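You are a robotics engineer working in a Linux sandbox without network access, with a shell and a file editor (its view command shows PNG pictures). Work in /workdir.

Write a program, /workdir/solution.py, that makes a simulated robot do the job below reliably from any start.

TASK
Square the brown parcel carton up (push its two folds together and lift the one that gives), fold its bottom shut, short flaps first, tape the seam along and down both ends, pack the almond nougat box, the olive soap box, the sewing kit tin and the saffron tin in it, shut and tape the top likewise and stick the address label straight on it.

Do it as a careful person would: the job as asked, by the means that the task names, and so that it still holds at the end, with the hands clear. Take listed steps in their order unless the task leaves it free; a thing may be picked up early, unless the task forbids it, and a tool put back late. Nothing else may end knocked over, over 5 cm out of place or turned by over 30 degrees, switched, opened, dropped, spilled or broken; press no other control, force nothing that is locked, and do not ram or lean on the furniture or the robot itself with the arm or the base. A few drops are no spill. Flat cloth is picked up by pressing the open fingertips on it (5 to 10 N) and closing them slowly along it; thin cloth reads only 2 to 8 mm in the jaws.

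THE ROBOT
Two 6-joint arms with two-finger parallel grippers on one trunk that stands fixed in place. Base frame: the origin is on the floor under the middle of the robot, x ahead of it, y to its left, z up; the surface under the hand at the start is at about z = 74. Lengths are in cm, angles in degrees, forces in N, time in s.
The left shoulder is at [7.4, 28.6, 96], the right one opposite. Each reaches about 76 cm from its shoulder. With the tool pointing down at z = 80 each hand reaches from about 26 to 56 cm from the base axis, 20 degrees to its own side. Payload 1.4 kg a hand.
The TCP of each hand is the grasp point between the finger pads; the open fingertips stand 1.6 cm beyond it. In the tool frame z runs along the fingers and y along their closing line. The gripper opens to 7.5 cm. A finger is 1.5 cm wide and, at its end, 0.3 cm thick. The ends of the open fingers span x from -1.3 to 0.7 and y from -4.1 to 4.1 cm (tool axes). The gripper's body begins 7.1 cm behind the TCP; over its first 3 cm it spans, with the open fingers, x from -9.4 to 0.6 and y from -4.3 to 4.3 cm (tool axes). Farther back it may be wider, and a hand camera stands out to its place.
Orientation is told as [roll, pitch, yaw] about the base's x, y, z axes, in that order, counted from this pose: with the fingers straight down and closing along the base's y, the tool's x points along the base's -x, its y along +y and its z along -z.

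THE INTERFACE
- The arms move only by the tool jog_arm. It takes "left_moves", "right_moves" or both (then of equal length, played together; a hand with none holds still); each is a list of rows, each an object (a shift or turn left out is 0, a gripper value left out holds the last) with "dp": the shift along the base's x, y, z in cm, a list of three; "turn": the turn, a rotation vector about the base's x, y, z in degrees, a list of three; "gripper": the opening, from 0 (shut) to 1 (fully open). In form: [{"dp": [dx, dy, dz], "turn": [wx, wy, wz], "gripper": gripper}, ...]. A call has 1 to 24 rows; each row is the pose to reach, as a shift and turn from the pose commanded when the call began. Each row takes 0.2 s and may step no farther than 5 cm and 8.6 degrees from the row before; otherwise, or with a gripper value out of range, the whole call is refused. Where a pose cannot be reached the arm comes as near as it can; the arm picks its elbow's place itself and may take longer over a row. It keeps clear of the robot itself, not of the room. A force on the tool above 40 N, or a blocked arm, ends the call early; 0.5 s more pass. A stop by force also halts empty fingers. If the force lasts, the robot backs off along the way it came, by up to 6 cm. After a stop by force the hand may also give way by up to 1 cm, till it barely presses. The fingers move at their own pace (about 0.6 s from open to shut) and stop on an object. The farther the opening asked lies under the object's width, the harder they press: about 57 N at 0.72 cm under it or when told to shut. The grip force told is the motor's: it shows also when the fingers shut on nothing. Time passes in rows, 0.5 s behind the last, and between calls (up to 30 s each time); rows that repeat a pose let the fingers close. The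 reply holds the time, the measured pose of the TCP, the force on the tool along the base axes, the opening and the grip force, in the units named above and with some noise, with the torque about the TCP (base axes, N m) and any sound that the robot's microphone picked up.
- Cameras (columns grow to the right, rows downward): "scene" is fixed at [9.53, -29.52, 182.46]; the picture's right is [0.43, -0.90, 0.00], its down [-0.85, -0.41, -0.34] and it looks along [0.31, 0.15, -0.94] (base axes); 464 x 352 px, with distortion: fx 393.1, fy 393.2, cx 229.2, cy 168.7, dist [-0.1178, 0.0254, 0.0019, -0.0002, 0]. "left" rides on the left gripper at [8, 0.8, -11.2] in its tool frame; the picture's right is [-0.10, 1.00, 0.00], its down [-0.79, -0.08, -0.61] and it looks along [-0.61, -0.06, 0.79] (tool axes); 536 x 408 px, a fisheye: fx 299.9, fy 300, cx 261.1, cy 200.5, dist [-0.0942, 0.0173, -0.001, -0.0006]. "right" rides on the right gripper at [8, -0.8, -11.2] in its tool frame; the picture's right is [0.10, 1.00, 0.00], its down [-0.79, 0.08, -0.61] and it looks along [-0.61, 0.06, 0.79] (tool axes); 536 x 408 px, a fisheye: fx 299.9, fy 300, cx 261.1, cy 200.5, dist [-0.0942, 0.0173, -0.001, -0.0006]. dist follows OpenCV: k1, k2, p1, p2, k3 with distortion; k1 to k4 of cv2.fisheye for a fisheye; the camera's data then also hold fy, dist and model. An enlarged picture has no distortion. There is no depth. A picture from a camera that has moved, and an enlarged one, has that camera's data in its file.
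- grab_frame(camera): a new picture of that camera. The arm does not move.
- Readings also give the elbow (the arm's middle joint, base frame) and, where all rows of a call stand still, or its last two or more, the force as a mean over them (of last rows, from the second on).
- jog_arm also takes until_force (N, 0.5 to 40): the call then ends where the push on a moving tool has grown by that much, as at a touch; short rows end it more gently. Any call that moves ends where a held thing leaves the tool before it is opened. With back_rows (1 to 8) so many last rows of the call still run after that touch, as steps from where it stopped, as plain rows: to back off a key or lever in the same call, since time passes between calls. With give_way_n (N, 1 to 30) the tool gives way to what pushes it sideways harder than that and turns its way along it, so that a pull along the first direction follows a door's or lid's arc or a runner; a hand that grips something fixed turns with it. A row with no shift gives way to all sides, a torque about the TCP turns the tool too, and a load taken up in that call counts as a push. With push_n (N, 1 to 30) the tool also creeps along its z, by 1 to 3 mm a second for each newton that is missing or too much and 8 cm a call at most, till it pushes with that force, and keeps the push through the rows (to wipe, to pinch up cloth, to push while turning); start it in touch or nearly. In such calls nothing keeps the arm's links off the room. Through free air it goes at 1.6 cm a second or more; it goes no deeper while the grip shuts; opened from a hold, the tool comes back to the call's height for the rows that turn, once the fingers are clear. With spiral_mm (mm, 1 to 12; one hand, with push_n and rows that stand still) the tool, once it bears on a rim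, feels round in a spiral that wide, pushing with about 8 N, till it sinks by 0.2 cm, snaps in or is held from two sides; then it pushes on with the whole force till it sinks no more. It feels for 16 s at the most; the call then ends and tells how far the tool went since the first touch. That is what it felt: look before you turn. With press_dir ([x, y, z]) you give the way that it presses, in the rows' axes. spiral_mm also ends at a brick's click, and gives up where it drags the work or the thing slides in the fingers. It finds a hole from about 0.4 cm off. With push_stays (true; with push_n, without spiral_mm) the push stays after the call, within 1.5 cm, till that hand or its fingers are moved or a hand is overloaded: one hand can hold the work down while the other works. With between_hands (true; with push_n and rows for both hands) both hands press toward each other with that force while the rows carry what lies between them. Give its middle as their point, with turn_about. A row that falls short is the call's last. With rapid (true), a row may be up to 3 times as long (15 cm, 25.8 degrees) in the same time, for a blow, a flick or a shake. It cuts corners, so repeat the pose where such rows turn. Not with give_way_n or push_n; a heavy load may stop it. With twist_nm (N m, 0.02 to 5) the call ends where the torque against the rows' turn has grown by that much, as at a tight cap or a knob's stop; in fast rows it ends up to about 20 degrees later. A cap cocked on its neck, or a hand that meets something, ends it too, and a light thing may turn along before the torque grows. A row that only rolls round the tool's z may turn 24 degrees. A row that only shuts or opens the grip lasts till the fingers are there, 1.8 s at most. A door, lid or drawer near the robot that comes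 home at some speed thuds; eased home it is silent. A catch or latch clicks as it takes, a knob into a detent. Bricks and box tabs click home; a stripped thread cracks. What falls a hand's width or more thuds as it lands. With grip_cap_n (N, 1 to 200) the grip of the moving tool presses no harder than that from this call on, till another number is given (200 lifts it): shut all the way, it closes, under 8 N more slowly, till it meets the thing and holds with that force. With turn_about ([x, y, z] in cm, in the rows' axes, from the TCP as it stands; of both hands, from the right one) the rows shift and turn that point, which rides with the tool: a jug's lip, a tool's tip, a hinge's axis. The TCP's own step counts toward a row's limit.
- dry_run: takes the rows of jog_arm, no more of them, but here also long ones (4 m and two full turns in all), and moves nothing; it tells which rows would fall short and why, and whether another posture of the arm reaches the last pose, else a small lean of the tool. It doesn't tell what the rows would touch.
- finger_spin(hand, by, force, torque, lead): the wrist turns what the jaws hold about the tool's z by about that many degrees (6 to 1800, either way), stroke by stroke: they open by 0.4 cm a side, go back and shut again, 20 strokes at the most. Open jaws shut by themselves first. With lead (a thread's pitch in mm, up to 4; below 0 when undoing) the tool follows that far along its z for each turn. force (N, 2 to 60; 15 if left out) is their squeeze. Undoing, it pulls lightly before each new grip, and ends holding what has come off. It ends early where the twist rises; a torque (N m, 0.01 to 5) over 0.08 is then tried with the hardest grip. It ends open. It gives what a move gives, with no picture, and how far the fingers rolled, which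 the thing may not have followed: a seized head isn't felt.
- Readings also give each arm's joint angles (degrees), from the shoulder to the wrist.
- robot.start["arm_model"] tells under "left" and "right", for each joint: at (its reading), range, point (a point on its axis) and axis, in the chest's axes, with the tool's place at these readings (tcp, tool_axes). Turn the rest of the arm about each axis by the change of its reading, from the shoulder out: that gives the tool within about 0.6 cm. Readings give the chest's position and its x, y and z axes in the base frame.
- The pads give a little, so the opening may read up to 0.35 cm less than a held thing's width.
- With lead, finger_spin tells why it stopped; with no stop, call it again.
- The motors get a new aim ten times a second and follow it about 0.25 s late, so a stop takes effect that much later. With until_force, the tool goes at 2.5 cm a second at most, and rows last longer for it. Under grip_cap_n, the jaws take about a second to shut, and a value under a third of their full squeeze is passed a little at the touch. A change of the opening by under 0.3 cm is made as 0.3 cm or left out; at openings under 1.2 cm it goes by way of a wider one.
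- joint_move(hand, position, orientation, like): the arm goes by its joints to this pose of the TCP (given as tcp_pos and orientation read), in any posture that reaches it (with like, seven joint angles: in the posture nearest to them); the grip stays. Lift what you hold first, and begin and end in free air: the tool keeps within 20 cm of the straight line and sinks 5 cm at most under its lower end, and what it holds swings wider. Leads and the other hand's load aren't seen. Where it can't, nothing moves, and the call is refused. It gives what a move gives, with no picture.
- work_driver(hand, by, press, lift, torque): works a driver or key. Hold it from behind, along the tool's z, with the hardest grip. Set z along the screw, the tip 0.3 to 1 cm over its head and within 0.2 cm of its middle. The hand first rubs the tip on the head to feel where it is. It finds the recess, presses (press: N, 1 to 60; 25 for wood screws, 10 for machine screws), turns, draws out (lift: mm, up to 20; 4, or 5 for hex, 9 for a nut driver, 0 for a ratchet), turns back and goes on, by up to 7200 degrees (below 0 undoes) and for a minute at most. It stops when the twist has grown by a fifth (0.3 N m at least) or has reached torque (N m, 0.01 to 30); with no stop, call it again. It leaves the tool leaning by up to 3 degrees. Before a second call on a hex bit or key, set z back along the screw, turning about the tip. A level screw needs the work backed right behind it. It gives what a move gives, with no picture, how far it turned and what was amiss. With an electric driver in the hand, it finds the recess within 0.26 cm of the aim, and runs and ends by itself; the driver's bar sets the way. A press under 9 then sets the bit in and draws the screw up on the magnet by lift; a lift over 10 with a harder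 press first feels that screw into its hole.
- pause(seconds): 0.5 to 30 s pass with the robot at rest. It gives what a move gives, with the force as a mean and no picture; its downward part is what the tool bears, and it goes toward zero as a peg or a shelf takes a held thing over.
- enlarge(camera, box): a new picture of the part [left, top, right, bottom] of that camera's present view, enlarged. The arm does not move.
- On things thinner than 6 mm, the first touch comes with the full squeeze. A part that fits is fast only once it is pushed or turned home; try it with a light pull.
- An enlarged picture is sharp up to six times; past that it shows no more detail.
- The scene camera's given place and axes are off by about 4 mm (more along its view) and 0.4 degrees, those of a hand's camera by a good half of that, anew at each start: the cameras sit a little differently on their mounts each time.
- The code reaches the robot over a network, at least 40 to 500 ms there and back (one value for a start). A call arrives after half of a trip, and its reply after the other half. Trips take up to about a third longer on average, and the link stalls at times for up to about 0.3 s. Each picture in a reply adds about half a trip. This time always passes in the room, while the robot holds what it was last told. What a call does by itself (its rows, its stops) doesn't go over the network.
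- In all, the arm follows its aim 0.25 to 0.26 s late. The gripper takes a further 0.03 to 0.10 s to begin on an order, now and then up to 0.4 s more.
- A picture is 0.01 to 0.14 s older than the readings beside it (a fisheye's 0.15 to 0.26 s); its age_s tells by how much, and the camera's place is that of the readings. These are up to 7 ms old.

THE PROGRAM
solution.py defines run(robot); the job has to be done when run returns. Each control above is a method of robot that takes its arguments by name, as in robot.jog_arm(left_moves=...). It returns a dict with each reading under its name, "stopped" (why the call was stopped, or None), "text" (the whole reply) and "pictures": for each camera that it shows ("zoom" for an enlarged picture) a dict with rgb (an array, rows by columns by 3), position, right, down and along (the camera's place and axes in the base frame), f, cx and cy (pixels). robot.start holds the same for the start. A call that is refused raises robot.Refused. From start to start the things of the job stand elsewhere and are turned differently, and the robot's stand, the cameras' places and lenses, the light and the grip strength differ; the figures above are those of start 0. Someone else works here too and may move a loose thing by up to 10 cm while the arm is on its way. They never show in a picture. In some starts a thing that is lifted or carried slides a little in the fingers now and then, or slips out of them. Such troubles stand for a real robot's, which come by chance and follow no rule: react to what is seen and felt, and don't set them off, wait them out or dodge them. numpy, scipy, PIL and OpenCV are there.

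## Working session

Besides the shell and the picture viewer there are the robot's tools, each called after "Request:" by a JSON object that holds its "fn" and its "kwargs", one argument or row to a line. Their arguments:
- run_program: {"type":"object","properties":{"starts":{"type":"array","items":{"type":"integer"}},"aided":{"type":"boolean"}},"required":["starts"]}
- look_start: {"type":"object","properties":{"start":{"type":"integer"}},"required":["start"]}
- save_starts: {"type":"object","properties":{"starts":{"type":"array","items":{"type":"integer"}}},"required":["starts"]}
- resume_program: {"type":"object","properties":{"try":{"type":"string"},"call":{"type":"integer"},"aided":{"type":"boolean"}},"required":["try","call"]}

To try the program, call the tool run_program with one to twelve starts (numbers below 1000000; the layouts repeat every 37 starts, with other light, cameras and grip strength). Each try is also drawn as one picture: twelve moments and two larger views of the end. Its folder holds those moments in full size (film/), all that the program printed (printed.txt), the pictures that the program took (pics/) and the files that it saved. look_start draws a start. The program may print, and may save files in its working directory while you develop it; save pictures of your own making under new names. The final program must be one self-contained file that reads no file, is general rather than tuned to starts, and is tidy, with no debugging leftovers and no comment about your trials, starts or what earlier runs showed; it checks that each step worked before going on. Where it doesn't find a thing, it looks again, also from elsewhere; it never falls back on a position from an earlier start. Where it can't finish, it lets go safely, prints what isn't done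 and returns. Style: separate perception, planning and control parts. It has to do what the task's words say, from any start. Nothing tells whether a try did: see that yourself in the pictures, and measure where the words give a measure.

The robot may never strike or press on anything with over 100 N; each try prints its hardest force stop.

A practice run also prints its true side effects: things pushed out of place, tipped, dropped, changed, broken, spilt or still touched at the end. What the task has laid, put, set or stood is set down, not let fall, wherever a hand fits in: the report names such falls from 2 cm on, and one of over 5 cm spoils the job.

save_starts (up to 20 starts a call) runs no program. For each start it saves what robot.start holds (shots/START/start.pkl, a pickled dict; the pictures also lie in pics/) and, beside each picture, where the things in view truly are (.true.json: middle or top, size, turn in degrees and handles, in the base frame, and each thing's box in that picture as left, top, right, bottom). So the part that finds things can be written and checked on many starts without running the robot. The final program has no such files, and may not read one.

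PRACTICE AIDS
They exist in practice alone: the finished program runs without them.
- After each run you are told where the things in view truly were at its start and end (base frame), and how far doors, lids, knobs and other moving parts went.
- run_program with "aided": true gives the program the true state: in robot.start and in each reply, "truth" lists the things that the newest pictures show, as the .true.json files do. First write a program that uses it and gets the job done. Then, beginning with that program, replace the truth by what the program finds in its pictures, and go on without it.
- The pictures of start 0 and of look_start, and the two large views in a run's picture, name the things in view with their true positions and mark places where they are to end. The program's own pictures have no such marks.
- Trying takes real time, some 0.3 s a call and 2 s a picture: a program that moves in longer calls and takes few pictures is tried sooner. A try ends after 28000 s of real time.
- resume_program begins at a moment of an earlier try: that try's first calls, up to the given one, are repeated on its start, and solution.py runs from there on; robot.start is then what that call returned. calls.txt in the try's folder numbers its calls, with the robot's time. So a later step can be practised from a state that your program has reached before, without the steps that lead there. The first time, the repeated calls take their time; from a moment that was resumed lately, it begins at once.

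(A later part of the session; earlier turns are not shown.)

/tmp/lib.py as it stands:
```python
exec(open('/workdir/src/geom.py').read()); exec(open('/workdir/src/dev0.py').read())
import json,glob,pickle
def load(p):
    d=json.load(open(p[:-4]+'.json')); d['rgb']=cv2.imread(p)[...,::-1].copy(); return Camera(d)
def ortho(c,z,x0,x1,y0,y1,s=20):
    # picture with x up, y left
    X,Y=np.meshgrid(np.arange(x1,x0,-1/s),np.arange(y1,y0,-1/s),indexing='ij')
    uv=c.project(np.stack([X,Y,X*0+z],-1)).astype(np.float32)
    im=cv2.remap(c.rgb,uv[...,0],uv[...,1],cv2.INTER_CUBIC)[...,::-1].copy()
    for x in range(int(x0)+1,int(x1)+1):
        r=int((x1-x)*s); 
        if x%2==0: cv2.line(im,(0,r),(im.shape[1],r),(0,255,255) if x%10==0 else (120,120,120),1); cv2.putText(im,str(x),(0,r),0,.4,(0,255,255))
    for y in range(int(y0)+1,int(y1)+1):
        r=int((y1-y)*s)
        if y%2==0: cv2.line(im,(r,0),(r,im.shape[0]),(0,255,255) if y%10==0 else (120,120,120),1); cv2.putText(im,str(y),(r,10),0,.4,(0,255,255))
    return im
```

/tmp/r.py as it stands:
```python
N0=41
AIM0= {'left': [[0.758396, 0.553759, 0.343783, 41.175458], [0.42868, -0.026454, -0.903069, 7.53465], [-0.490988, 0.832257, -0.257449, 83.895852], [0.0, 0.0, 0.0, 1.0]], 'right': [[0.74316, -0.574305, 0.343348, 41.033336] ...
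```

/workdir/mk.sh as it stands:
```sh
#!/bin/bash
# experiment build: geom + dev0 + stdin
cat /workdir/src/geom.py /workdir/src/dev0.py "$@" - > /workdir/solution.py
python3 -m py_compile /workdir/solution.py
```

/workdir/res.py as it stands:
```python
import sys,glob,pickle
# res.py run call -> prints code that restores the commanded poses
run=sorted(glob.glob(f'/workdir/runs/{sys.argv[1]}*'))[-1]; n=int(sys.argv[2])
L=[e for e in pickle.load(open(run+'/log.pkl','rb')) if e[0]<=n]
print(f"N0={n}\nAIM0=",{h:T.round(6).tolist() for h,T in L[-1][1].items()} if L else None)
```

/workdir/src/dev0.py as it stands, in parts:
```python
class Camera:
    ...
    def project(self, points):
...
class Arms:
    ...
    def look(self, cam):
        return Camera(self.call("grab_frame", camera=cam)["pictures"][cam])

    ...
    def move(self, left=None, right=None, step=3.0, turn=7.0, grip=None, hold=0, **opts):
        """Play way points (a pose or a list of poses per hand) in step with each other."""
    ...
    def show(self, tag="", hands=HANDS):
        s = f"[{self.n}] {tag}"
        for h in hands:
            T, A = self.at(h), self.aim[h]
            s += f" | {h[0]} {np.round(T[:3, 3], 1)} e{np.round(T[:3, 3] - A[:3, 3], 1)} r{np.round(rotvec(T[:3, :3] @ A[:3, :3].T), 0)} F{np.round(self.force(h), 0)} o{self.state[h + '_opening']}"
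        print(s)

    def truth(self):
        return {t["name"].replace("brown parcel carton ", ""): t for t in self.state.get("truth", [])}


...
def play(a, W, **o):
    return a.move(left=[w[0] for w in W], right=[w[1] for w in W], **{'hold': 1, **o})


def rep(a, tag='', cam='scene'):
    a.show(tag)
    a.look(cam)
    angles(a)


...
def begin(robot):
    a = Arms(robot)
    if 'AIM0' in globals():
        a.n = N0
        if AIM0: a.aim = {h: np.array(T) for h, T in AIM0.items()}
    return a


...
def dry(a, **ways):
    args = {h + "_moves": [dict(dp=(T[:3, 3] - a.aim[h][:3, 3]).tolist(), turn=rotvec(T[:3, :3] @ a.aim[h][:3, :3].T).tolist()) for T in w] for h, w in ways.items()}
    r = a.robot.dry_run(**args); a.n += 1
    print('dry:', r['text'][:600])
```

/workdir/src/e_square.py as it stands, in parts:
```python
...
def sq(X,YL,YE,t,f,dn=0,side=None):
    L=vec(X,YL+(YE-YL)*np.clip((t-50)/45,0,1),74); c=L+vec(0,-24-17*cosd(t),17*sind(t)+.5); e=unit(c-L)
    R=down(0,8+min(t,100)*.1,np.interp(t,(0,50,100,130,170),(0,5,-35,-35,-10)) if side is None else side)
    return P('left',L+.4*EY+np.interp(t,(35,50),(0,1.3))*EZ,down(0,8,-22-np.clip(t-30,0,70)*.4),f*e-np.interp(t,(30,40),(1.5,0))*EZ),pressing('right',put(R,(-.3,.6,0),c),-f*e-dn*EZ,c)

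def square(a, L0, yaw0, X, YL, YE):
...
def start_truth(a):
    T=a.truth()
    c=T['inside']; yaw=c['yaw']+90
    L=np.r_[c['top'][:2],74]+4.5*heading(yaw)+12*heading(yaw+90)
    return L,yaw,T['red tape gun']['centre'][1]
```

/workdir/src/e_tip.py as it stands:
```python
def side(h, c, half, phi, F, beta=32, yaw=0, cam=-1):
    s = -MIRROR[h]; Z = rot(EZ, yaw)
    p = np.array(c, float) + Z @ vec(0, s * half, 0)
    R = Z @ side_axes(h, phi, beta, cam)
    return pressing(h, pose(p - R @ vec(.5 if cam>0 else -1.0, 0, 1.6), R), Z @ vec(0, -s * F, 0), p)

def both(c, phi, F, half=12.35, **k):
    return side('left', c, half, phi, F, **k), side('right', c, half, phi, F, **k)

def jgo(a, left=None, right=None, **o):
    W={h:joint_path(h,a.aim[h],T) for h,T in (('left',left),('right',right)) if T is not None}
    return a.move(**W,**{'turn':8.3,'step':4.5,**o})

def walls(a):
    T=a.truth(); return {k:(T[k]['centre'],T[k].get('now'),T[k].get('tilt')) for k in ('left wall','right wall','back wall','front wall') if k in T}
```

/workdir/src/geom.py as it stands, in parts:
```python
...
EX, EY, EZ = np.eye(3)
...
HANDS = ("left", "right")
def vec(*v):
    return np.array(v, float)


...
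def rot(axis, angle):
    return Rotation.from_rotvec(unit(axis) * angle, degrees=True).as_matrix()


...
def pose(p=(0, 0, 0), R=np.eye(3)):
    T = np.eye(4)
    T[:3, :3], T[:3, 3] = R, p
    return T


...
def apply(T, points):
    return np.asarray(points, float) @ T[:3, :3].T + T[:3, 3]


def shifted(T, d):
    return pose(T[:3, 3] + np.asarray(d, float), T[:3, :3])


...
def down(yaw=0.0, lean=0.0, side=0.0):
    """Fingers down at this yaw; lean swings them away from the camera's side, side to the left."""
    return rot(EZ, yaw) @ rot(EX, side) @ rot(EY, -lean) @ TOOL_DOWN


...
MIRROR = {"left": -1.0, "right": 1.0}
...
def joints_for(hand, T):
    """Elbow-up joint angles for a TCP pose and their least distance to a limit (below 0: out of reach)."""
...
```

View /workdir/v/m.png

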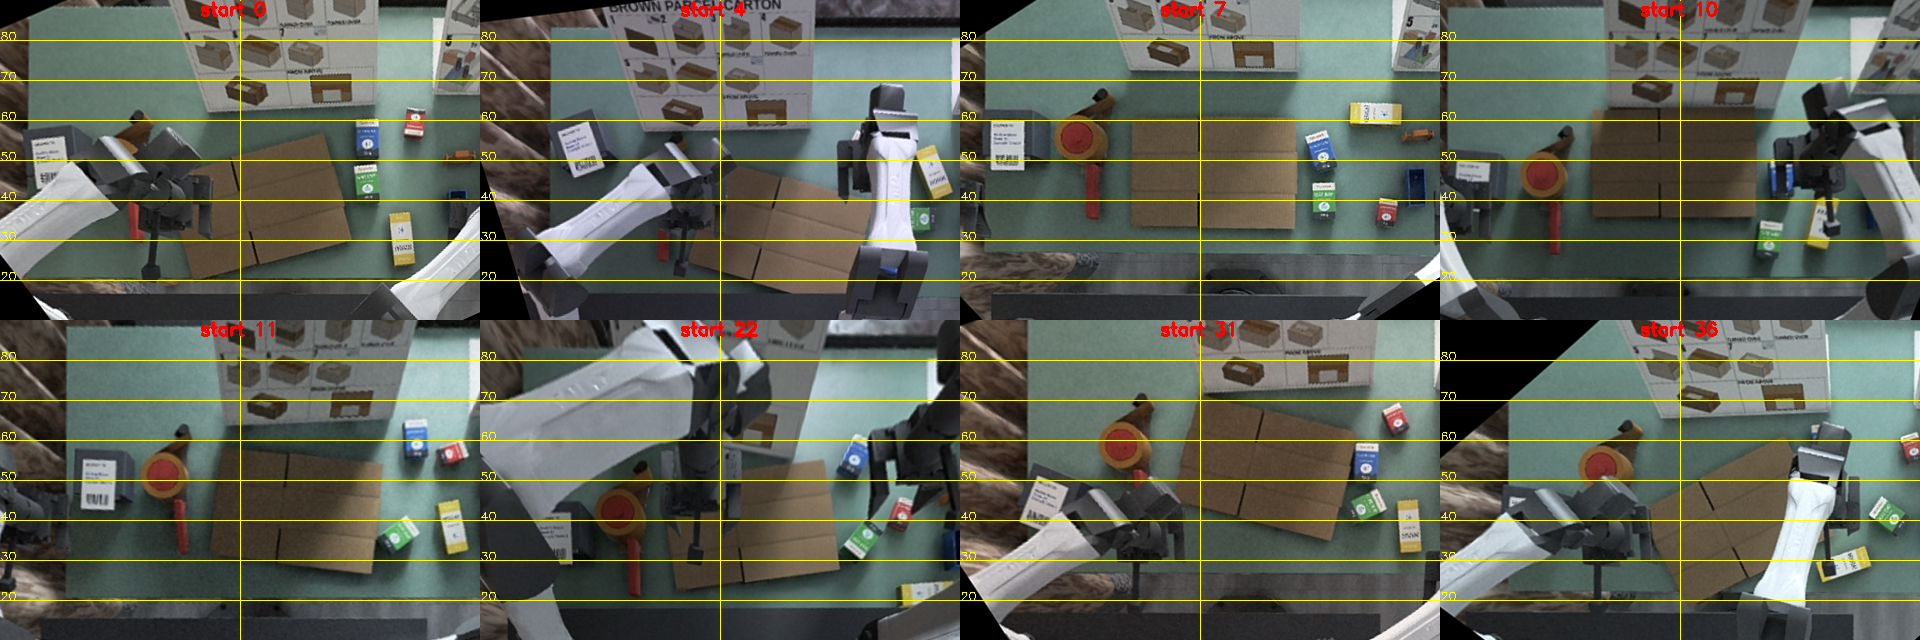

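```bash
cd /workdir
cat > src/e_up.py <<'EOF'
def standup(a, c, Xf, Yf, names=('left bottom flap','right bottom flap'), cap=12, shear=0):
    # c: centre of lying tube
    depth=2.0; zp=81.0; L0=65
    xe=c[0]-5.05-8.5
    ys={'left':c[1]+12.2+shear,'right':c[1]-12.2+shear}
    G={h:pose((xe+depth,ys[h],zp),down(0,L0)) for h in HANDS}
    back={h:G[h]@pose((0,0,-6)) for h in HANDS}
    up={h:shifted(back[h],(0,0,12)) for h in HANDS}
    a.move(**{h:shifted(a.aim[h],(0,0,max(0,97-a.aim[h][2,3]))) for h in HANDS},step=4)
    jgo(a,up['left'],up['right'],grip={'left':5,'right':5})
    a.move(left=back['left'],right=back['right'],hold=2); rep(a,'back'); a.look('left'); a.look('right')
    a.move(left=G['left'],right=G['right'],step=1.5,hold=1); a.show('in')
    a.move(left=G['left'],right=G['right'],grip={'left':0,'right':0},hold=6,grip_cap_n=cap); rep(a,'pinched')
    r0=vec(-(27.1-depth),0,zp-74)
    def at(t):
        r=rot(EY,t)@r0
        s=min(1,t/60)
        xend=Xf-8.7+(rot(EY,60)@r0)[0]
        x=(xe+depth)*(1-s)+xend*s if t<=60 else Xf-8.7+r[0]
        return [pose((x,(c[1]+shear)*(1-s)+Yf*s-MIRROR[h]*12.2,74+r[2]),down(0,L0-min(t,60))) for h in HANDS]
    for ts in ((5,10,15,20,25,30),(35,40,45,50,55,60),(65,70,75,80,85,90)):
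        play(a,[at(t) for t in ts],step=1.5); rep(a,f'tilt {ts[-1]}')
EOF
python3 res.py 042 21 > /tmp/r.py; ./mk.sh src/e_tip.py src/e_up.py /tmp/r.py <<'EOF'
def run(robot):
    a=begin(robot); rep(a,'start')
    for k,t in a.truth().items():
        if 'flap' in k or 'wall' in k: print(k,t['centre'],t.get('now'),t.get('pivot'))
    standup(a,vec(42.35,-4.4,82.8),40,-3,shear=.3)
    a.move(left=a.aim['left'],right=a.aim['right'],grip={'left':3,'right':3},hold=3); rep(a,'open')
EOF
```

```text
(no output)
```

Request:
{"fn": "resume_program", "kwargs": {
  "try": "042_start7",
  "call": 21,
  "aided": true
}}

```text
start 7: the program ran to its end; ended at 65 s after 18 calls; force stops 0; side effects: none; picture: runs/048_start7/film.png
truly, at the start (base frame, cm): brown parcel carton middle [46.0, 4.5, 74.2], turned -90.0 degrees; almond nougat box middle [60.4, -43.7, 75.3], turned -1.0 degrees; brown parcel carton inside top [41.5, 4.5, 82.8], turned -90.0 degrees; olive soap box middle [39.0, -31.2, 75.7], turned -88.0 degrees; sewing kit tin middle [51.2, -30.5, 75.2], turned -71.0 degrees; saffron tin middle [36.4, -46.7, 75.2], turned -98.0 degrees; address label middle [50.5, 42.5, 81.5], turned -90.0 degrees; drawer front panel middle [38.3, -70.0, 77.6], turned -90.0 degrees; softener insert middle [42.5, -53.6, 75.9], turned -87.0 degrees; label feeder middle [53.1, 42.5, 77.7], turned -90.0 degrees; liquid detergent gate middle [55.0, -54.0, 76.8], turned -85.0 degrees; red tape gun middle [49.4, 26.5, 76.9], turned 0.0 degrees; soap drawer body middle [54.6, -70.0, 76.4], turned -90.0 degrees; bleach insert middle [41.5, -85.9, 75.9], turned -94.0 degrees; brown parcel carton left bottom flap middle [37.0, 8.0, 74.9], turned to 0.0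 degrees (shut 90.0, open 0.0); brown parcel carton left wall middle [46.0, 8.0, 74.9], turned to 2.0 degrees (shut 90.0, open 0.0)
truly, at the end (base frame, cm): brown parcel carton middle [42.3, -2.9, 74.2], turned -89.0 degrees; almond nougat box middle [60.4, -43.7, 75.3], turned -1.0 degrees; brown parcel carton inside top [37.9, -2.9, 82.8], turned -89.0 degrees; olive soap box middle [39.0, -31.2, 75.7], turned -88.0 degrees; sewing kit tin middle [51.2, -30.5, 75.2], turned -71.0 degrees; saffron tin middle [36.4, -46.7, 75.2], turned -98.0 degrees; address label middle [50.5, 42.5, 81.5], turned -90.0 degrees; brown parcel carton back bottom flap middle [33.0, -6.1, 91.3], turned to -0.0 degrees (shut 90.0, open 0.0); brown parcel carton back wall middle [42.4, -6.0, 91.3], turned to 100.6 degrees (shut 90.0, open 0.0); brown parcel carton left bottom flap middle [33.1, 7.6, 82.8], turned to -0.1 degrees (shut 90.0, open 0.0); brown parcel carton right bottom flap middle [33.6, -16.8, 82.7], turned to -0.0 degrees (shut 90.0, open 0.0); brown parcel carton left wall middle [42.1, 7.8, 82.8], turned to 79.4 degrees (shut 90.0, open 0.0); brown parcel carton right wall middle [42.6, -16.6, 82.7], turned to 79.4 degrees (shut 90.0, open 0.0); brown parcel carton back top flap middle [51.8, -5.8, 91.3], turned to 0.0 degrees (shut 90.0, open 0.0); brown parcel carton left top flap middle [51.1, 7.9, 82.8], turned to -0.0 degrees (shut 90.0, open 0.0); brown parcel carton right top flap middle [51.6, -16.4, 82.7], turned to -0.1 degrees (shut 90.0, open 0.0)
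truly, parts that move: brown parcel carton left bottom flap turns from 90 (shut) to 0 (open) degrees: 0 at the start, -0.1 to 0 on the way, -0.1 at the end; brown parcel carton left wall turns from 90 (shut) to 0 (open) degrees: 2 at the start, 2 to 79.4 on the way, 79.4 at the end; brown parcel carton right wall turns from 90 (shut) to 0 (open) degrees: 79.4 at the start, 79.4 to 79.4 on the way, 79.4 at the end; brown parcel carton right bottom flap turns from 90 (shut) to 0 (open) degrees: -0 at the start, -0 to -0 on the way, -0 at the end; brown parcel carton right top flap turns from 90 (shut) to 0 (open) degrees: -0.1 at the start, -0.1 to -0.1 on the way, -0.1 at the end; brown parcel carton left top flap turns from 90 (shut) to 0 (open) degrees: -0 at the start, -0 to -0 on the way, -0 at the end; brown parcel carton back wall turns from 90 (shut) to 0 (open) degrees: 100.6 at the start, 100.6 to 100.6 on the way, 100.6 at the end; brown parcel carton back bottom flap turns from 90 (shut) to 0 (open) degrees: -0 at the start, -0 to -0 on the way, -0 at the end
[21] start | l [33.9 23.9 95.6] e[-0.1 -0.1 -0.3] r[-0.  0.  0.] F[ 1.  0. -1.] o0.0 | r [ 41.7 -33.2  97.2] e[-0.   0.3 -0.1] r[-0.  0. -0.] F[ 1.  1. -1.] o0.0
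[22]  {'right wall': 79.4, 'left wall': 79.4} None None
left bottom flap [33.1, 7.6, 82.8] -0.1 [37.4, 7.7, 82.8]
right wall [42.6, -16.6, 82.7] 79.4 [42.5, -14.9, 74.3]
left wall [42.1, 7.8, 82.8] 79.4 [42.1, 6.0, 91.1]
right bottom flap [33.6, -16.8, 82.7] -0.0 [37.9, -16.7, 82.7]
right top flap [51.6, -16.4, 82.7] -0.1 [47.2, -16.5, 82.7]
left top flap [51.1, 7.9, 82.8] -0.0 [46.8, 7.9, 82.8]
back wall [42.4, -6.0, 91.3] 100.6 [42.6, -18.0, 91.1]
back bottom flap [33.0, -6.1, 91.3] -0.0 [37.3, -6.1, 91.3]
back top flap [51.8, -5.8, 91.3] 0.0 [47.4, -5.9, 91.3]
  !! SHORT call 25 6 1.0
[25] back | l [25.4  7.8 90.4] e[ 0.  -0.2  6.8] r[-0.  0. -0.] F[-1. -1.  3.] o4.98 | r [ 25.4 -16.2  90.4] e[0.1 0.1 6.9] r[ 1. -0. -0.] F[-2.  0.  2.] o5.0
[26]  {'left wall': 79.4, 'right wall': 79.4} None None
  !! SHORT call 29 5 1.0
[29] in | l [25.3  7.8 90.2] e[-5.5 -0.3  9.2] r[-0.  0. -0.] F[0. 0. 1.] o4.98 | r [ 25.5 -16.4  90.3] e[-5.3 -0.1  9.3] r[ 0. -0. -0.] F[-1.  0.  2.] o5.0
[30] pinched | l [25.3  7.9 90.1] e[-5.5 -0.2  9.1] r[ 0.  0. -0.] F[-0.  1. -0.] o0.0 | r [ 25.5 -16.4  90.1] e[-5.3 -0.1  9.1] r[ 0. -0. -0.] F[-0.  0.  0.] o0.0
[31]  {'left wall': 79.4, 'right wall': 79.4} [37.9, -2.9, 82.8] -89.0
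[32] tilt 30 | l [ 22.3   8.7 101.8] e[-5.5  0.   9.2] r[-0. -0. -0.] F[-0.  1. -3.] o0.0 | r [ 22.3 -15.9 101.6] e[-5.5 -0.1  9. ] r[-0. -0.  0.] F[-1. -0. -1.] o0.0
[33]  {'left wall': 79.4, 'right wall': 79.4} [37.9, -2.9, 82.8] -89.0
  !! SHORT call 34 8 1.9
[34] tilt 60 | l [ 20.2   9.  106.6] e[-4.6 -0.2  7.3] r[ -0. -10.  -0.] F[-1.  1. -2.] o0.0 | r [ 20.5 -15.4 106.6] e[-4.4 -0.2  7.4] r[  0. -10.   0.] F[-2. -1. -2.] o0.0
[35]  {'left wall': 79.4, 'right wall': 79.4} [37.9, -2.9, 82.8] -89.0
[36] tilt 90 | l [ 33.9   9.1 106.6] e[-4.4 -0.1  7.5] r[  0. -10.   0.] F[-2.  1. -3.] o0.0 | r [ 33.8 -15.5 106.7] e[-4.5 -0.3  7.6] r[  0. -10.   0.] F[2. 2. 2.] o0.0
[37]  {'left wall': 79.4, 'right wall': 79.4} [37.9, -2.9, 82.8] -89.0
[38] open | l [ 33.9   9.1 106.7] e[-4.4 -0.1  7.6] r[ -0. -10.   0.] F[-1.  1. -2.] o3.0 | r [ 33.8 -15.4 106.7] e[-4.5 -0.2  7.6] r[  0. -10.   0.] F[-1.  0.  0.] o3.0
[39]  {'left wall': 79.4, 'right wall': 79.4} [37.9, -2.9, 82.8] -89.0
```

```bash
cd /workdir && python3 res.py 042 21 > /tmp/r.py; ./mk.sh src/e_tip.py src/e_up.py /tmp/r.py <<'EOF'
def run(robot):
    a=begin(robot)
    for lean in (70,60,50,40,30):
        dry(a,left=[pose((45,8,92),down(0,lean))]+[pose((x,8,82),down(0,lean)) for x in range(42,19,-1)])
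    for lean in (60,45):
        dry(a,right=[pose((45,-16,92),down(0,lean))]+[pose((x,-16,82),down(0,lean)) for x in range(42,19,-1)])
    dry(a,left=[pose((45,8,105),down(0,65))]+[pose((26,8,z),down(0,65)) for z in range(100,80,-1)])
EOF
```

```text
(no output)
```

Request:
{"fn": "resume_program", "kwargs": {
  "try": "042_start7",
  "call": 21,
  "aided": true
}}

```text
start 7: the program ran to its end; ended at 44 s after 8 calls; force stops 0; side effects: none; picture: runs/049_start7/film.png
truly, at the start (base frame, cm): brown parcel carton middle [46.0, 4.5, 74.2], turned -90.0 degrees; almond nougat box middle [60.4, -43.7, 75.3], turned -1.0 degrees; brown parcel carton inside top [41.5, 4.5, 82.8], turned -90.0 degrees; olive soap box middle [39.0, -31.2, 75.7], turned -88.0 degrees; sewing kit tin middle [51.2, -30.5, 75.2], turned -71.0 degrees; saffron tin middle [36.4, -46.7, 75.2], turned -98.0 degrees; address label middle [50.5, 42.5, 81.5], turned -90.0 degrees; drawer front panel middle [38.3, -70.0, 77.6], turned -90.0 degrees; softener insert middle [42.5, -53.6, 75.9], turned -87.0 degrees; label feeder middle [53.1, 42.5, 77.7], turned -90.0 degrees; liquid detergent gate middle [55.0, -54.0, 76.8], turned -85.0 degrees; red tape gun middle [49.4, 26.5, 76.9], turned 0.0 degrees; soap drawer body middle [54.6, -70.0, 76.4], turned -90.0 degrees; bleach insert middle [41.5, -85.9, 75.9], turned -94.0 degrees; brown parcel carton left bottom flap middle [37.0, 8.0, 74.9], turned to 0.0 degrees (shut 90.0, open 0.0); brown parcel carton left wall middle [46.0, 8.0, 74.9], turned to 2.0 degrees (shut 90.0, open 0.0)
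truly, at the end (base frame, cm): brown parcel carton middle [42.3, -2.9, 74.2], turned -89.0 degrees; almond nougat box middle [60.4, -43.7, 75.3], turned -1.0 degrees; olive soap box middle [39.0, -31.2, 75.7], turned -88.0 degrees; sewing kit tin middle [51.2, -30.5, 75.2], turned -71.0 degrees; saffron tin middle [36.4, -46.7, 75.2], turned -98.0 degrees; address label middle [50.5, 42.5, 81.5], turned -90.0 degrees; brown parcel carton left bottom flap middle [33.1, 7.6, 82.8], turned to -0.1 degrees (shut 90.0, open 0.0); brown parcel carton right wall middle [42.6, -16.6, 82.7], turned to 79.4 degrees (shut 90.0, open 0.0); brown parcel carton left wall middle [42.1, 7.8, 82.8], turned to 79.4 degrees (shut 90.0, open 0.0); brown parcel carton right bottom flap middle [33.6, -16.8, 82.7], turned to -0.0 degrees (shut 90.0, open 0.0); brown parcel carton right top flap middle [51.6, -16.4, 82.7], turned to -0.1 degrees (shut 90.0, open 0.0); red tape gun middle [49.4, 26.5, 76.9], turned 0.0 degrees; brown parcel carton left top flap middle [51.1, 7.9, 82.8], turned to -0.0 degrees (shut 90.0, open 0.0); brown parcel carton back wall middle [42.4, -6.0, 91.3], turned to 100.6 degrees (shut 90.0, open 0.0); brown parcel carton back bottom flap middle [33.0, -6.1, 91.3], turned to -0.0 degrees (shut 90.0, open 0.0); brown parcel carton back top flap middle [51.8, -5.8, 91.3], turned to 0.0 degrees (shut 90.0, open 0.0)
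truly, parts that move: brown parcel carton left bottom flap turns from 90 (shut) to 0 (open) degrees: 0 at the start, -0.1 to 0 on the way, -0.1 at the end; brown parcel carton left wall turns from 90 (shut) to 0 (open) degrees: 2 at the start, 2 to 79.4 on the way, 79.4 at the end; brown parcel carton right wall turns from 90 (shut) to 0 (open) degrees: 79.4 at the start, 79.4 to 79.4 on the way, 79.4 at the end; brown parcel carton right bottom flap turns from 90 (shut) to 0 (open) degrees: -0 at the start, -0 to -0 on the way, -0 at the end; brown parcel carton right top flap turns from 90 (shut) to 0 (open) degrees: -0.1 at the start, -0.1 to -0.1 on the way, -0.1 at the end; brown parcel carton left top flap turns from 90 (shut) to 0 (open) degrees: -0 at the start, -0 to -0 on the way, -0 at the end; brown parcel carton back wall turns from 90 (shut) to 0 (open) degrees: 100.6 at the start, 100.6 to 100.6 on the way, 100.6 at the end; brown parcel carton back bottom flap turns from 90 (shut) to 0 (open) degrees: -0 at the start, -0 to -0 on the way, -0 at the end
dry: left hand would fall short: row 14, 15, 16, 17, 18, 19, 20, 21, 22, 23, 24 (row 14: the arm would meet the robot's body; short by 1.3 cm and 0.0 degrees; no clear posture reaches the last pose from here)
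dry: left hand would fall short: row 12, 13, 14, 15, 16, 17, 18, 19, 20, 21, 22, 23, 24 (row 12: the arm would meet the robot's body; short by 0.5 cm and 0.0 degrees; no clear posture reaches the last pose from here; it does with the tool turned by [0.0, 30.0, 0.0] degrees about the base axes)
dry: left hand would fall short: row 12, 13, 14, 15, 16, 17, 18, 19, 20, 21, 22, 23, 24 (row 12: the arm would meet the robot's body; short by 0.5 cm and 0.0 degrees; no clear posture reaches the last pose from here; it does with the tool turned by [-14.0, 21.0, -16.0] degrees about the base axes)
dry: left hand would fall short: row 13, 14, 15, 16, 17, 18, 19, 20, 21, 22, 23, 24 (row 13: the arm would meet the robot's body; short by 1.2 cm and 0.0 degrees; no clear posture reaches the last pose from here; it does with the tool turned by [-8.0, 11.0, -7.0] degrees about the base axes)
dry: every row is in reach
dry: right hand would fall short: row 12, 13, 14, 15, 16, 17, 18, 19, 20, 21, 22, 23, 24 (row 12: the arm would meet the robot's body; short by 0.5 cm and 0.0 degrees; no clear posture reaches the last pose from here; it does with the tool turned by [0.0, 30.0, 0.0] degrees about the base axes)
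dry: right hand would fall short: row 12, 13, 14, 15, 16, 17, 18, 19, 20, 21, 22, 23, 24 (row 12: the arm would meet the robot's body; short by 0.4 cm and 0.0 degrees; no clear posture reaches the last pose from here; it does with the tool turned by [0.0, 15.0, 0.0] degrees about the base axes)
dry: left hand would fall short: row 13, 14, 15, 16, 17, 18, 19, 20, 21 (row 13: the arm would meet the robot's body; short by 1.0 cm and 0.0 degrees; no clear posture reaches the last pose from here)
```

```bash
cd /workdir
cat > /tmp/k.py <<'EOF'
exec(open('/tmp/lib.py').read())
for X in (30,32,34):
  for z in (82,84,86):
    for l in (70,80,90):
      T=pose((X,12.2,z),down(0,l)); q,m=joints_for('left',T); T2=pose((X,-16,z),down(0,l)); q2,m2=joints_for('right',T2)
      print(X,z,l,np.round(q),round(m),np.round(q2),round(m2),'cam',np.round(apply(T,(8,0,-12)),1))
EOF
python3 /tmp/k.py; cat > /tmp/o.py <<'EOF'
exec(open('/tmp/lib.py').read())
ims=[]
for s in range(37):
    c=load(f'shots/{s}/pics/000_scene.png')
    X,Y=np.meshgrid(np.arange(76,14,-1/3),np.arange(30,-36,-1/3),indexing='ij')
    uv=c.project(np.stack([X,Y,X*0+74],-1)).astype(np.float32)
    im=cv2.remap(c.rgb,uv[...,0],uv[...,1],cv2.INTER_CUBIC)[...,::-1].copy()
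    for x in (25,60):
        r=(76-x)*3; cv2.line(im,(0,r),(480,r),(0,255,255),1)
    cv2.putText(im,f'{s}',(5,15),0,.6,(0,0,255),2)
    ims.append(im)
ims+= [ims[0]*0]*3
cv2.imwrite('v/m.png',np.vstack([np.hstack(ims[i:i+8]) for i in range(0,40,8)]))
EOF
python3 /tmp/o.py
```

```text
30 82 70 [ 61.  18. 166. -57. 145.  32.] 9 [ 55.  19. 174. -71. 140.  26.] 1 cam [16.  12.2 78.6]
30 82 80 [ 65.  39. 168. -94. 153.  20.] -6 [  59.   48.  175. -114.  148.   16.] -26 cam [16.8 12.2 76.2]
30 82 90 [  68.   64.  163. -137.  158.    0.] -49 [  62.   75.  168. -153.  152.    0.] -65 cam [18.  12.2 74. ]
30 84 70 [ 61.   9. 166. -48. 145.  32.] 9 [ 55.   6. 174. -58. 140.  26.] 1 cam [16.  12.2 80.6]
30 84 80 [ 65.  28. 169. -85. 153.  20.] 3 [  59.   35.  177. -103.  148.   16.] -15 cam [16.8 12.2 78.2]
30 84 90 [  68.   57.  166. -133.  158.    0.] -45 [  62.   68.  172. -149.  152.    0.] -61 cam [18.  12.2 76. ]
30 86 70 [ 61.   1. 164. -38. 145.  32.] 11 [ 55.  -5. 172. -45. 140.  26.] 3 cam [16.  12.2 82.6]
30 86 80 [ 65.  18. 170. -75. 153.  20.] 5 [ 59.  20. 178. -89. 148.  16.] -3 cam [16.8 12.2 80.2]
30 86 90 [  68.   48.  169. -127.  158.    0.] -39 [  62.   58.  175. -143.  152.    0.] -55 cam [18.  12.2 78. ]
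32 82 70 [ 56.  20. 164. -61. 141.  27.] 11 [ 50.  21. 172. -73. 136.  22.] 3 cam [18.  12.2 78.6]
32 82 80 [ 60.  40. 166. -96. 148.  17.] -8 [  53.   47.  173. -113.  142.   13.] -25 cam [18.8 12.2 76.2]
32 82 90 [  62.   62.  161. -134.  152.    0.] -46 [  56.   71.  167. -148.  146.    0.] -60 cam [20.  12.2 74. ]
32 84 70 [ 56.  12. 164. -52. 141.  27.] 11 [ 50.   9. 172. -62. 136.  22.] 3 cam [18.  12.2 80.6]
32 84 80 [ 60.  30. 167. -88. 148.  17.] 0 [  53.   35.  174. -103.  142.   13.] -15 cam [18.8 12.2 78.2]
32 84 90 [  62.   55.  164. -129.  152.    0.] -41 [  56.   64.  170. -144.  146.    0.] -56 cam [20.  12.2 76. ]
32 86 70 [ 56.   4. 163. -43. 141.  27.] 12 [ 50.  -1. 170. -50. 136.  22.] 5 cam [18.  12.2 82.6]
32 86 80 [ 60.  20. 168. -79. 148.  17.] 7 [ 53.  22. 175. -91. 142.  13.] -3 cam [18.8 12.2 80.2]
32 86 90 [  62.   47.  167. -123.  152.    0.] -35 [  56.   54.  173. -138.  146.    0.] -50 cam [20.  12.2 78. ]
34 82 70 [ 52.  22. 162. -63. 138.  24.] 13 [ 45.  22. 169. -74. 132.  19.] 6 cam [20.  12.2 78.6]
34 82 80 [ 55.  40. 164. -96. 144.  14.] -8 [  48.   45.  170. -110.  138.   11.] -22 cam [20.8 12.2 76.2]
34 82 90 [  57.   61.  160. -130.  147.    0.] -42 [  51.   68.  165. -142.  141.    0.] -54 cam [22.  12.2 74. ]
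34 84 70 [ 52.  14. 162. -55. 138.  24.] 13 [ 45.  12. 169. -64. 132.  19.] 6 cam [20.  12.2 80.6]
34 84 80 [ 55.  31. 165. -89. 144.  14.] -1 [  48.   34.  172. -101.  138.   11.] -13 cam [20.8 12.2 78.2]
34 84 90 [  57.   53.  162. -126.  147.    0.] -38 [  51.   60.  168. -138.  141.    0.] -50 cam [22.  12.2 76. ]
34 86 70 [ 52.   7. 161. -47. 138.  24.] 14 [ 45.   2. 168. -53. 132.  19.] 7 cam [20.  12.2 82.6]
34 86 80 [ 55.  22. 166. -80. 144.  14.] 8 [ 48.  23. 173. -90. 138.  11.] -2 cam [20.8 12.2 80.2]
34 86 90 [  57.   45.  165. -120.  147.    0.] -32 [  51.   51.  171. -132.  141.    0.] -44 cam [22.  12.2 78. ]
```

View /workdir/v/m.png

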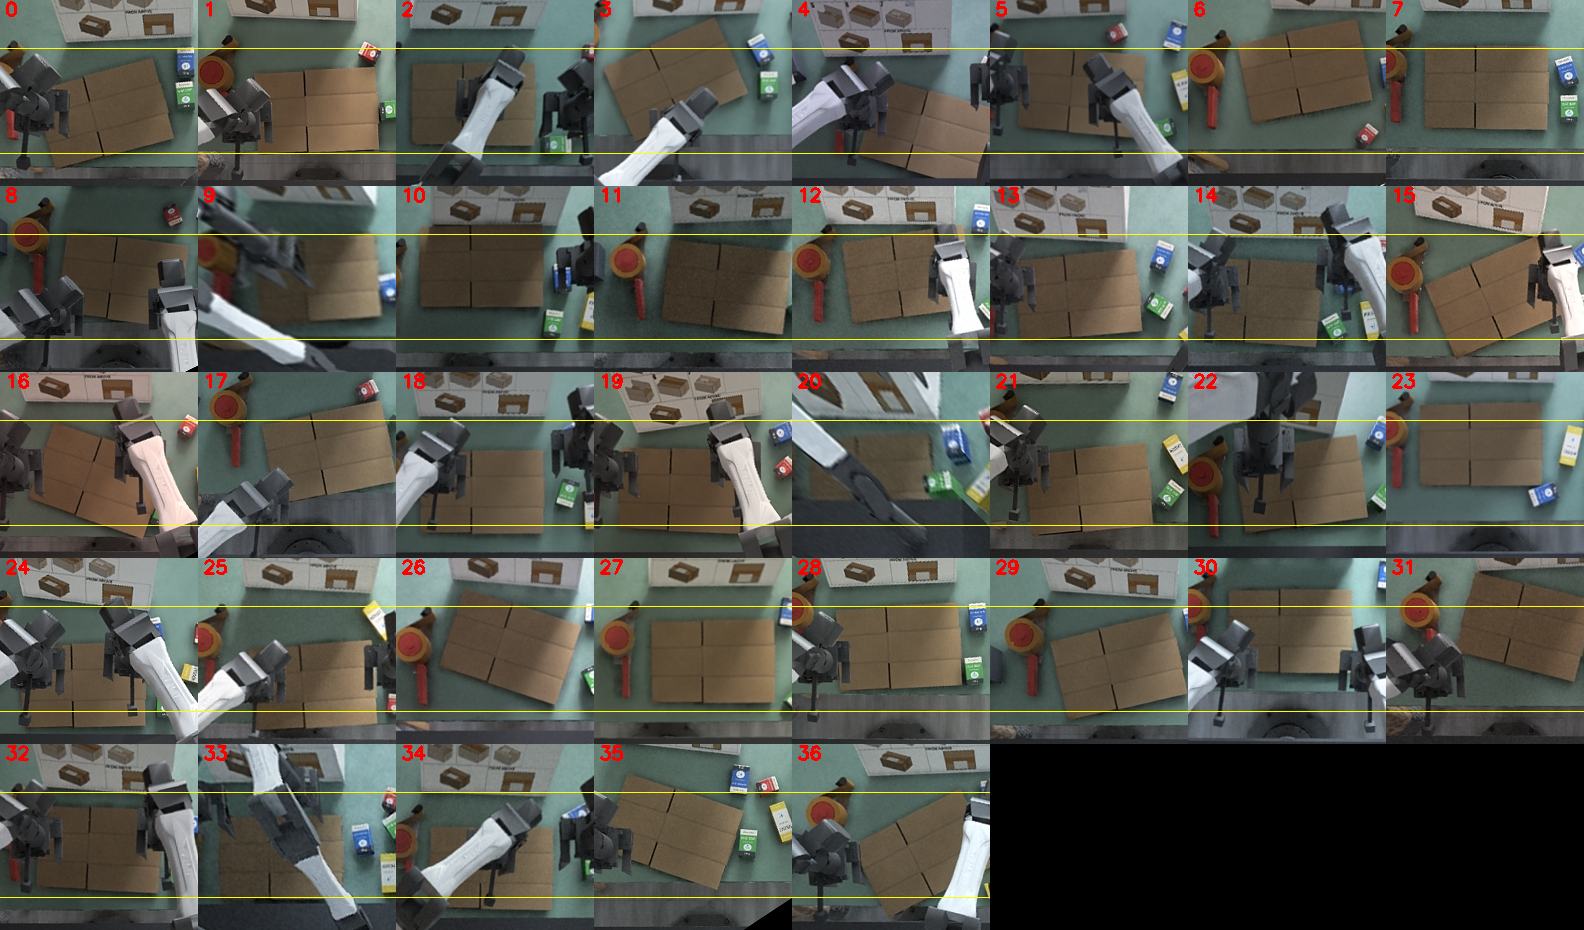

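```bash
cd /workdir && ls runs/042_start7 runs/041_start7; cat runs/042_start7/printed.txt | head -40; ls runs/042_start7/*.py 2>/dev/null && tail -25 runs/042_start7/solution.py; tail -8 runs/041_start7/solution.py
```

```text
runs/041_start7:
calls.txt
film
film.png
log.pkl
pics
printed.txt
solution.py

runs/042_start7:
calls.txt
film
film.png
log.pkl
pics
printed.txt
solution.py
[10] 100 | l [42.   4.6 75.9] e[ 0.4  1.5 -1.1] r[4. 0. 2.] F[ 1.  3. -1.] o0.0 | r [ 41.4 -20.4  92. ] e[-0.1 -1.7  1.8] r[-4.  0.  1.] F[-2. -4.  4.] o0.0
[11]  {'left wall': 88.5, 'right wall': 88.5, 'back wall': 91.5, 'left b': -0.1, 'left t': -0.0, 'right b': -0.0, 'right t': -0.1, 'back b': -0.1, 'back t': -0.0} [37.9, -8.2, 83.0] -90.0
[12] left off | l [33.8 23.9 95.6] e[-0.2 -0.1 -0.4] r[-0.  1.  0.] F[4. 0. 0.] o0.0 | r [ 41.4 -20.3  92. ] e[-0.1 -1.7  1.7] r[-4.  0.  1.] F[-2. -2.  4.] o0.0
[13]  {'right wall': 87.4, 'back wall': 92.6, 'right b': -0.0, 'right t': -0.1, 'back b': -0.0, 'back t': 0.0, 'front b': 0.1, 'left b': -0.1, 'left wall': 87.4} [37.5, -8.0, 82.8] -89.0
[14] 165 | l [33.8 23.9 95.6] e[-0.2 -0.1 -0.4] r[-0.  1.  0.] F[-0. -0. -1.] o0.0 | r [41.8 -8.3 82.3] e[ 0.6 -1.9  4.2] r[-6. -3.  1.] F[ 1.  1. 16.] o0.0
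[15]  {'right wall': 135.0, 'right b': -0.0, 'right t': -0.1, 'front b': 0.1, 'back wall': 45.0, 'back b': -0.0, 'left b': -0.1, 'left wall': 135.0, 'back t': 0.0} [37.8, -3.5, 82.8] -89.0
[16] 80 | l [33.8 23.9 95.6] e[-0.2 -0.1 -0.4] r[-0.  0.  0.] F[-0. -1. -1.] o0.0 | r [ 41.7 -25.5  91.3] e[-0.   0.  -0.1] r[-0.  0. -0.] F[2. 1. 1.] o0.0
[17]  {'right wall': 79.5, 'right b': -0.0, 'back wall': 100.5, 'left b': -0.1, 'back b': -0.0, 'back t': 0.0, 'left wall': 79.5, 'left t': -0.0} [37.9, -2.9, 82.8] -89.0
[18] off | l [33.8 23.9 95.6] e[-0.2 -0.1 -0.4] r[-0.  0.  0.] F[-1.  1. -1.] o0.0 | r [ 41.7 -33.2  97.2] e[-0.1  0.3 -0.2] r[-0.  0. -0.] F[ 0.  1. -2.] o0.0
[19]  {'left b': -0.1, 'right wall': 79.4, 'left wall': 79.4, 'right b': -0.0, 'right t': -0.1, 'left t': -0.0, 'back wall': 100.6, 'back b': -0.0} [37.9, -2.9, 82.8] -89.0
[20] 10 s | l [33.9 23.9 95.6] e[-0.1 -0.1 -0.4] r[-0.  0.  0.] F[ 1. -1. -1.] o0.0 | r [ 41.7 -33.3  97.2] e[-0.   0.3 -0.1] r[-0.  0. -0.] F[ 0.  1. -0.] o0.0
[21]  {'left b': -0.1, 'right wall': 79.4, 'left wall': 79.4, 'right b': -0.0, 'right t': -0.1, 'left t': -0.0, 'back wall': 100.6, 'back b': -0.0} [37.9, -2.9, 82.8] -89.0
runs/042_start7/solution.py
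        return P('left',L-.4*e,down(yaw,8,-lean),f*e-2*EZ),P('right',L+41.5*e,down(yaw,8,0),-f*e)
    play(a,[flat(0,0,0,0),flat(0,8,0,0),flat(0,8,H,0)]+[flat(s,8,H,22*s*s) for s in (.25,.5,.75,1)],step=1.5)
    g0=gap(a); f0=8
    for f in (11,14,17,20,23,26,29,32,35):
        play(a,[flat(1,f,H,22)],step=1.5,hold=1); g=gap(a); print(f,round(g-g0,2),end='; ')
        if g<g0-.6: break
        g0=g
    rep(a,'pushed')
    play(a,[sq(X,YL,YE,t,f) for t,f in ((27,min(f,20)),(33,10),(40,6),(50,4))]+[sq(X,YL,YE,t,3 if t<90 else 1.5,np.interp(t,(80,100),(0,3))) for t in range(55,101,5)],step=2); rep(a,'100')

def start_truth(a):
    T=a.truth()
    c=T['inside']; yaw=c['yaw']+90
    L=np.r_[c['top'][:2],74]+4.5*heading(yaw)+12*heading(yaw+90)
    return L,yaw,T['red tape gun']['centre'][1]
def run(robot):
    a=begin(robot)
    X=42; YL=11.5; YE=2
    play(a,[sq(X,YL,YE,t,f) for t,f in ((27,20),(33,10),(40,6),(50,4))]+[sq(X,YL,YE,t,3 if t<90 else 1.5,np.interp(t,(80,100),(0,3))) for t in range(55,101,5)],step=2); rep(a,'100')
    A=a.aim['left']
    a.move(left=[shifted(A,(0,4,2)),shifted(A,(-2,9,10)),pose((34,YE+22,96),down(0,0,-20))],hold=0); rep(a,'left off')
    a.move(right=[sq(X,YE,YE,t,0,3)[1] for t in range(105,166,5)],step=2,hold=2); rep(a,'165')
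    a.move(right=[sq(X,YE,YE,t,0,0)[1] for t in range(160,79,-10)],step=2,hold=1); rep(a,'80')
    a.move(right=shifted(a.aim['right'],(0,-8,6)),hold=1); rep(a,'off')
    a.call('pause',seconds=10); rep(a,'10 s')
    L0,yaw0,gy=start_truth(a); X=42; YL=min(gy-15,13); YE=min(gy-24.5,12)
    square(a,L0,yaw0,X,YL,YE)
    A=a.aim['left']
    a.move(left=[shifted(A,(0,4,2)),shifted(A,(-2,9,10)),pose((34,YE+22,96),down(0,0,-20))],hold=0); rep(a,'left off')
    a.move(right=[sq(X,YE,YE,t,0,3)[1] for t in range(105,166,5)],step=2,hold=2); rep(a,'165')
    a.move(right=[sq(X,YE,YE,t,0,0)[1] for t in range(160,79,-10)],step=2,hold=1); rep(a,'80')
    a.move(right=shifted(a.aim['right'],(0,-8,6)),hold=1); rep(a,'off')
    a.call('pause',seconds=10); rep(a,'10 s')
```

```bash
cd /workdir && sed -i 's/pose((0,0,-6))/pose((0,0,-4.8))/; s/L0=65/L0=68/' src/e_up.py && ./mk.sh src/e_tip.py src/e_square.py src/e_up.py <<'EOF'
def run(robot):
    a=begin(robot)
    L0,yaw0,gy=start_truth(a); X=49.5; YL=min(gy-15,13); YE=min(gy-24.5,12)
    square(a,L0,yaw0,X,YL,YE)
    A=a.aim['left']
    a.move(left=[shifted(A,(0,4,2)),shifted(A,(-2,9,10)),pose((34,YE+22,96),down(0,0,-20))],hold=0)
    a.move(right=[sq(X,YE,YE,t,0,3)[1] for t in range(105,156,5)],step=2,hold=2); rep(a,'155')
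    a.move(right=[sq(X,YE,YE,t,0,0)[1] for t in range(150,79,-10)],step=2,hold=1)
    a.move(right=shifted(a.aim['right'],(-5,-8,6)),hold=1); rep(a,'off')
    T=a.truth(); c=(np.array(T['left wall']['centre'])+np.array(T['right wall']['centre']))/2; print(c)
    standup(a,c,40,-3,shear=.3)
    a.move(left=a.aim['left'],right=a.aim['right'],grip={'left':3,'right':3},hold=3); rep(a,'open')
EOF
```

```text
(no output)
```

Request:
{"fn": "run_program", "kwargs": {
  "starts": [7],
  "aided": true
}}

```text
start 7: the program crashed; ended at 39 s after 20 calls; force stops 0; side effects: none; picture: runs/050_start7/film.png
truly, at the start (base frame, cm): brown parcel carton middle [46.0, 4.5, 74.2], turned -90.0 degrees; almond nougat box middle [60.4, -43.7, 75.3], turned -1.0 degrees; brown parcel carton inside top [41.5, 4.5, 82.8], turned -90.0 degrees; olive soap box middle [39.0, -31.2, 75.7], turned -88.0 degrees; sewing kit tin middle [51.2, -30.5, 75.2], turned -71.0 degrees; saffron tin middle [36.4, -46.7, 75.2], turned -98.0 degrees; address label middle [50.5, 42.5, 81.5], turned -90.0 degrees; drawer front panel middle [38.3, -70.0, 77.6], turned -90.0 degrees; softener insert middle [42.5, -53.6, 75.9], turned -87.0 degrees; label feeder middle [53.1, 42.5, 77.7], turned -90.0 degrees; liquid detergent gate middle [55.0, -54.0, 76.8], turned -85.0 degrees; red tape gun middle [49.4, 26.5, 76.9], turned 0.0 degrees; soap drawer body middle [54.6, -70.0, 76.4], turned -90.0 degrees; bleach insert middle [41.5, -85.9, 75.9], turned -94.0 degrees; brown parcel carton left bottom flap middle [37.0, 8.0, 74.9], turned to 0.0 degrees (shut 90.0, open 0.0); brown parcel carton left wall middle [46.0, 8.0, 74.9], turned to 2.0 degrees (shut 90.0, open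 0.0)
truly, at the end (base frame, cm): brown parcel carton middle [49.0, -2.3, 74.6], turned -93.0 degrees; almond nougat box middle [60.4, -43.7, 75.3], turned -1.0 degrees; brown parcel carton inside top [44.6, -1.8, 83.4], turned -93.0 degrees; olive soap box middle [39.0, -31.2, 75.7], turned -88.0 degrees; sewing kit tin middle [51.2, -30.5, 75.2], turned -71.0 degrees; saffron tin middle [36.4, -46.7, 75.2], turned -98.0 degrees; address label middle [50.5, 42.5, 81.5], turned -90.0 degrees; brown parcel carton right bottom flap middle [39.1, -22.2, 76.6], turned to -0.3 degrees (shut 90.0, open 0.0); brown parcel carton back wall middle [48.3, -19.0, 77.9], turned to 172.2 degrees (shut 90.0, open 0.0); brown parcel carton back bottom flap middle [38.9, -18.6, 78.0], turned to -0.0 degrees (shut 90.0, open 0.0); red tape gun middle [49.4, 26.5, 76.9], turned 0.0 degrees; brown parcel carton back top flap middle [57.6, -19.4, 77.8], turned to 0.0 degrees (shut 90.0, open 0.0); brown parcel carton left bottom flap middle [40.2, 1.8, 76.2], turned to -0.1 degrees (shut 90.0, open 0.0); softener insert middle [42.5, -53.6, 75.9], turned -87.0 degrees; liquid detergent gate middle [55.0, -54.0, 76.8], turned -85.0 degrees; label feeder middle [53.1, 42.5, 77.7], turned -90.0 degrees
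truly, parts that move: brown parcel carton left bottom flap turns from 90 (shut) to 0 (open) degrees: 0 at the start, -0.1 to 0 on the way, -0.1 at the end; brown parcel carton left wall turns from 90 (shut) to 0 (open) degrees: 2 at the start, 2 to 9.9 on the way, 7.8 at the end; brown parcel carton right wall turns from 90 (shut) to 0 (open) degrees: 2 at the start, 2 to 9.9 on the way, 7.8 at the end; brown parcel carton back wall turns from 90 (shut) to 0 (open) degrees: 178 at the start, 170.1 to 178 on the way, 172.2 at the end; brown parcel carton right bottom flap turns from 90 (shut) to 0 (open) degrees: -0 at the start, -0.3 to -0 on the way, -0.3 at the end; brown parcel carton left top flap turns from 90 (shut) to 0 (open) degrees: 0 at the start, -0.1 to 0 on the way, -0.1 at the end; brown parcel carton back bottom flap turns from 90 (shut) to 0 (open) degrees: 0 at the start, 0 to 0 on the way, -0 at the end; brown parcel carton back top flap turns from 90 (shut) to 0 (open) degrees: 0 at the start, 0 to 0 on the way, 0 at the end
11 -0.29; 14 -0.22; 17 -0.28; 20 -0.25; 23 -0.24; 26 -0.28;   stopped: 10 stopped in row 3 (left hand): the arm was blocked (hand on something outside); the commanded pose is now the measured one
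29 1.24; 32 -33.88; [11] pushed | l [46.3 -3.5 84.9] e[ 0.1 -0.8  0.4] r[-3.  1.  0.] F[-2.  1.  0.] o0.0 | r [ 45.9 -11.6  84.3] e[0.2 1.3 0.2] r[ 4. -0. -1.] F[0. 0. 2.] o0.0
[12]  {'left wall': 9.9, 'right wall': 9.9} [44.5, -1.4, 83.2] -92.0
[13] 100 | l [49.6  2.2 78. ] e[ 0.6 -0.8  0.9] r[-3. -0.  1.] F[ 4. -1.  1.] o0.0 | r [ 49.2 -17.3  90. ] e[0.2 1.2 0. ] r[ 5. -0.  0.] F[-4. -2. -1.] o0.0
[14]  {'left wall': 7.7, 'right wall': 7.7} [44.5, -1.7, 83.3] -93.0
[16] 155 | l [34.1 23.  96.4] e[ 0.1 -1.   0.4] r[-4.  0.  1.] F[ 2. -1. -0.] o0.0 | r [48.8 -6.  80.2] e[ 0.   1.2 -0.4] r[4. 0. 0.] F[ 3.  3. -0.] o0.0
[17]  {'left wall': 7.8, 'right wall': 7.8} [44.6, -1.8, 83.4] -93.0
[19] off | l [34.1 23.  96.4] e[ 0.1 -1.   0.4] r[-4.  0.  1.] F[ 2. -1.  0.] o0.0 | r [ 44.6 -32.2  97.3] e[ 0.4  1.3 -0.1] r[ 4. -1.  0.] F[-1.  1. -2.] o0.0
[20]  {'right wall': 7.8} [44.6, -1.8, 83.4] -93.0
Traceback (most recent call last):
  File "solution.py", line 467, in run
    T=a.truth(); c=(np.array(T['left wall']['centre'])+np.array(T['right wall']['centre']))/2; print(c)
                             ~^^^^^^^^^^^^^
KeyError: 'left wall'
```

```bash
cd /workdir
python3 res.py 042 21 > /tmp/r.py; ./mk.sh src/e_tip.py src/e_up.py /tmp/r.py <<'EOF'
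def run(robot):
    a=begin(robot)
    R=down(0,10)
    a.move(left=[pose((26,15,99),R),pose((24,-4.5,98),R),pose((24,-4.5,90),R)],grip={'left':7.5},hold=1)
    a.move(left=[pose((33,-4.5,90),R)],step=1,hold=1)
    a.move(left=[pose((27,-4.5,90),R),pose((27,8,98),R)]); rep(a,'pushed')
    T=a.truth(); c=(np.array(T['left bottom flap']['centre'])+np.array(T['right bottom flap']['centre']))/2+9*EX; print(c,T['left bottom flap']['centre'])
    standup(a,c,40,-3,shear=.3)
    a.move(left=a.aim['left'],right=a.aim['right'],grip={'left':3,'right':3},hold=3); rep(a,'open')
EOF
```

```text
(no output)
```

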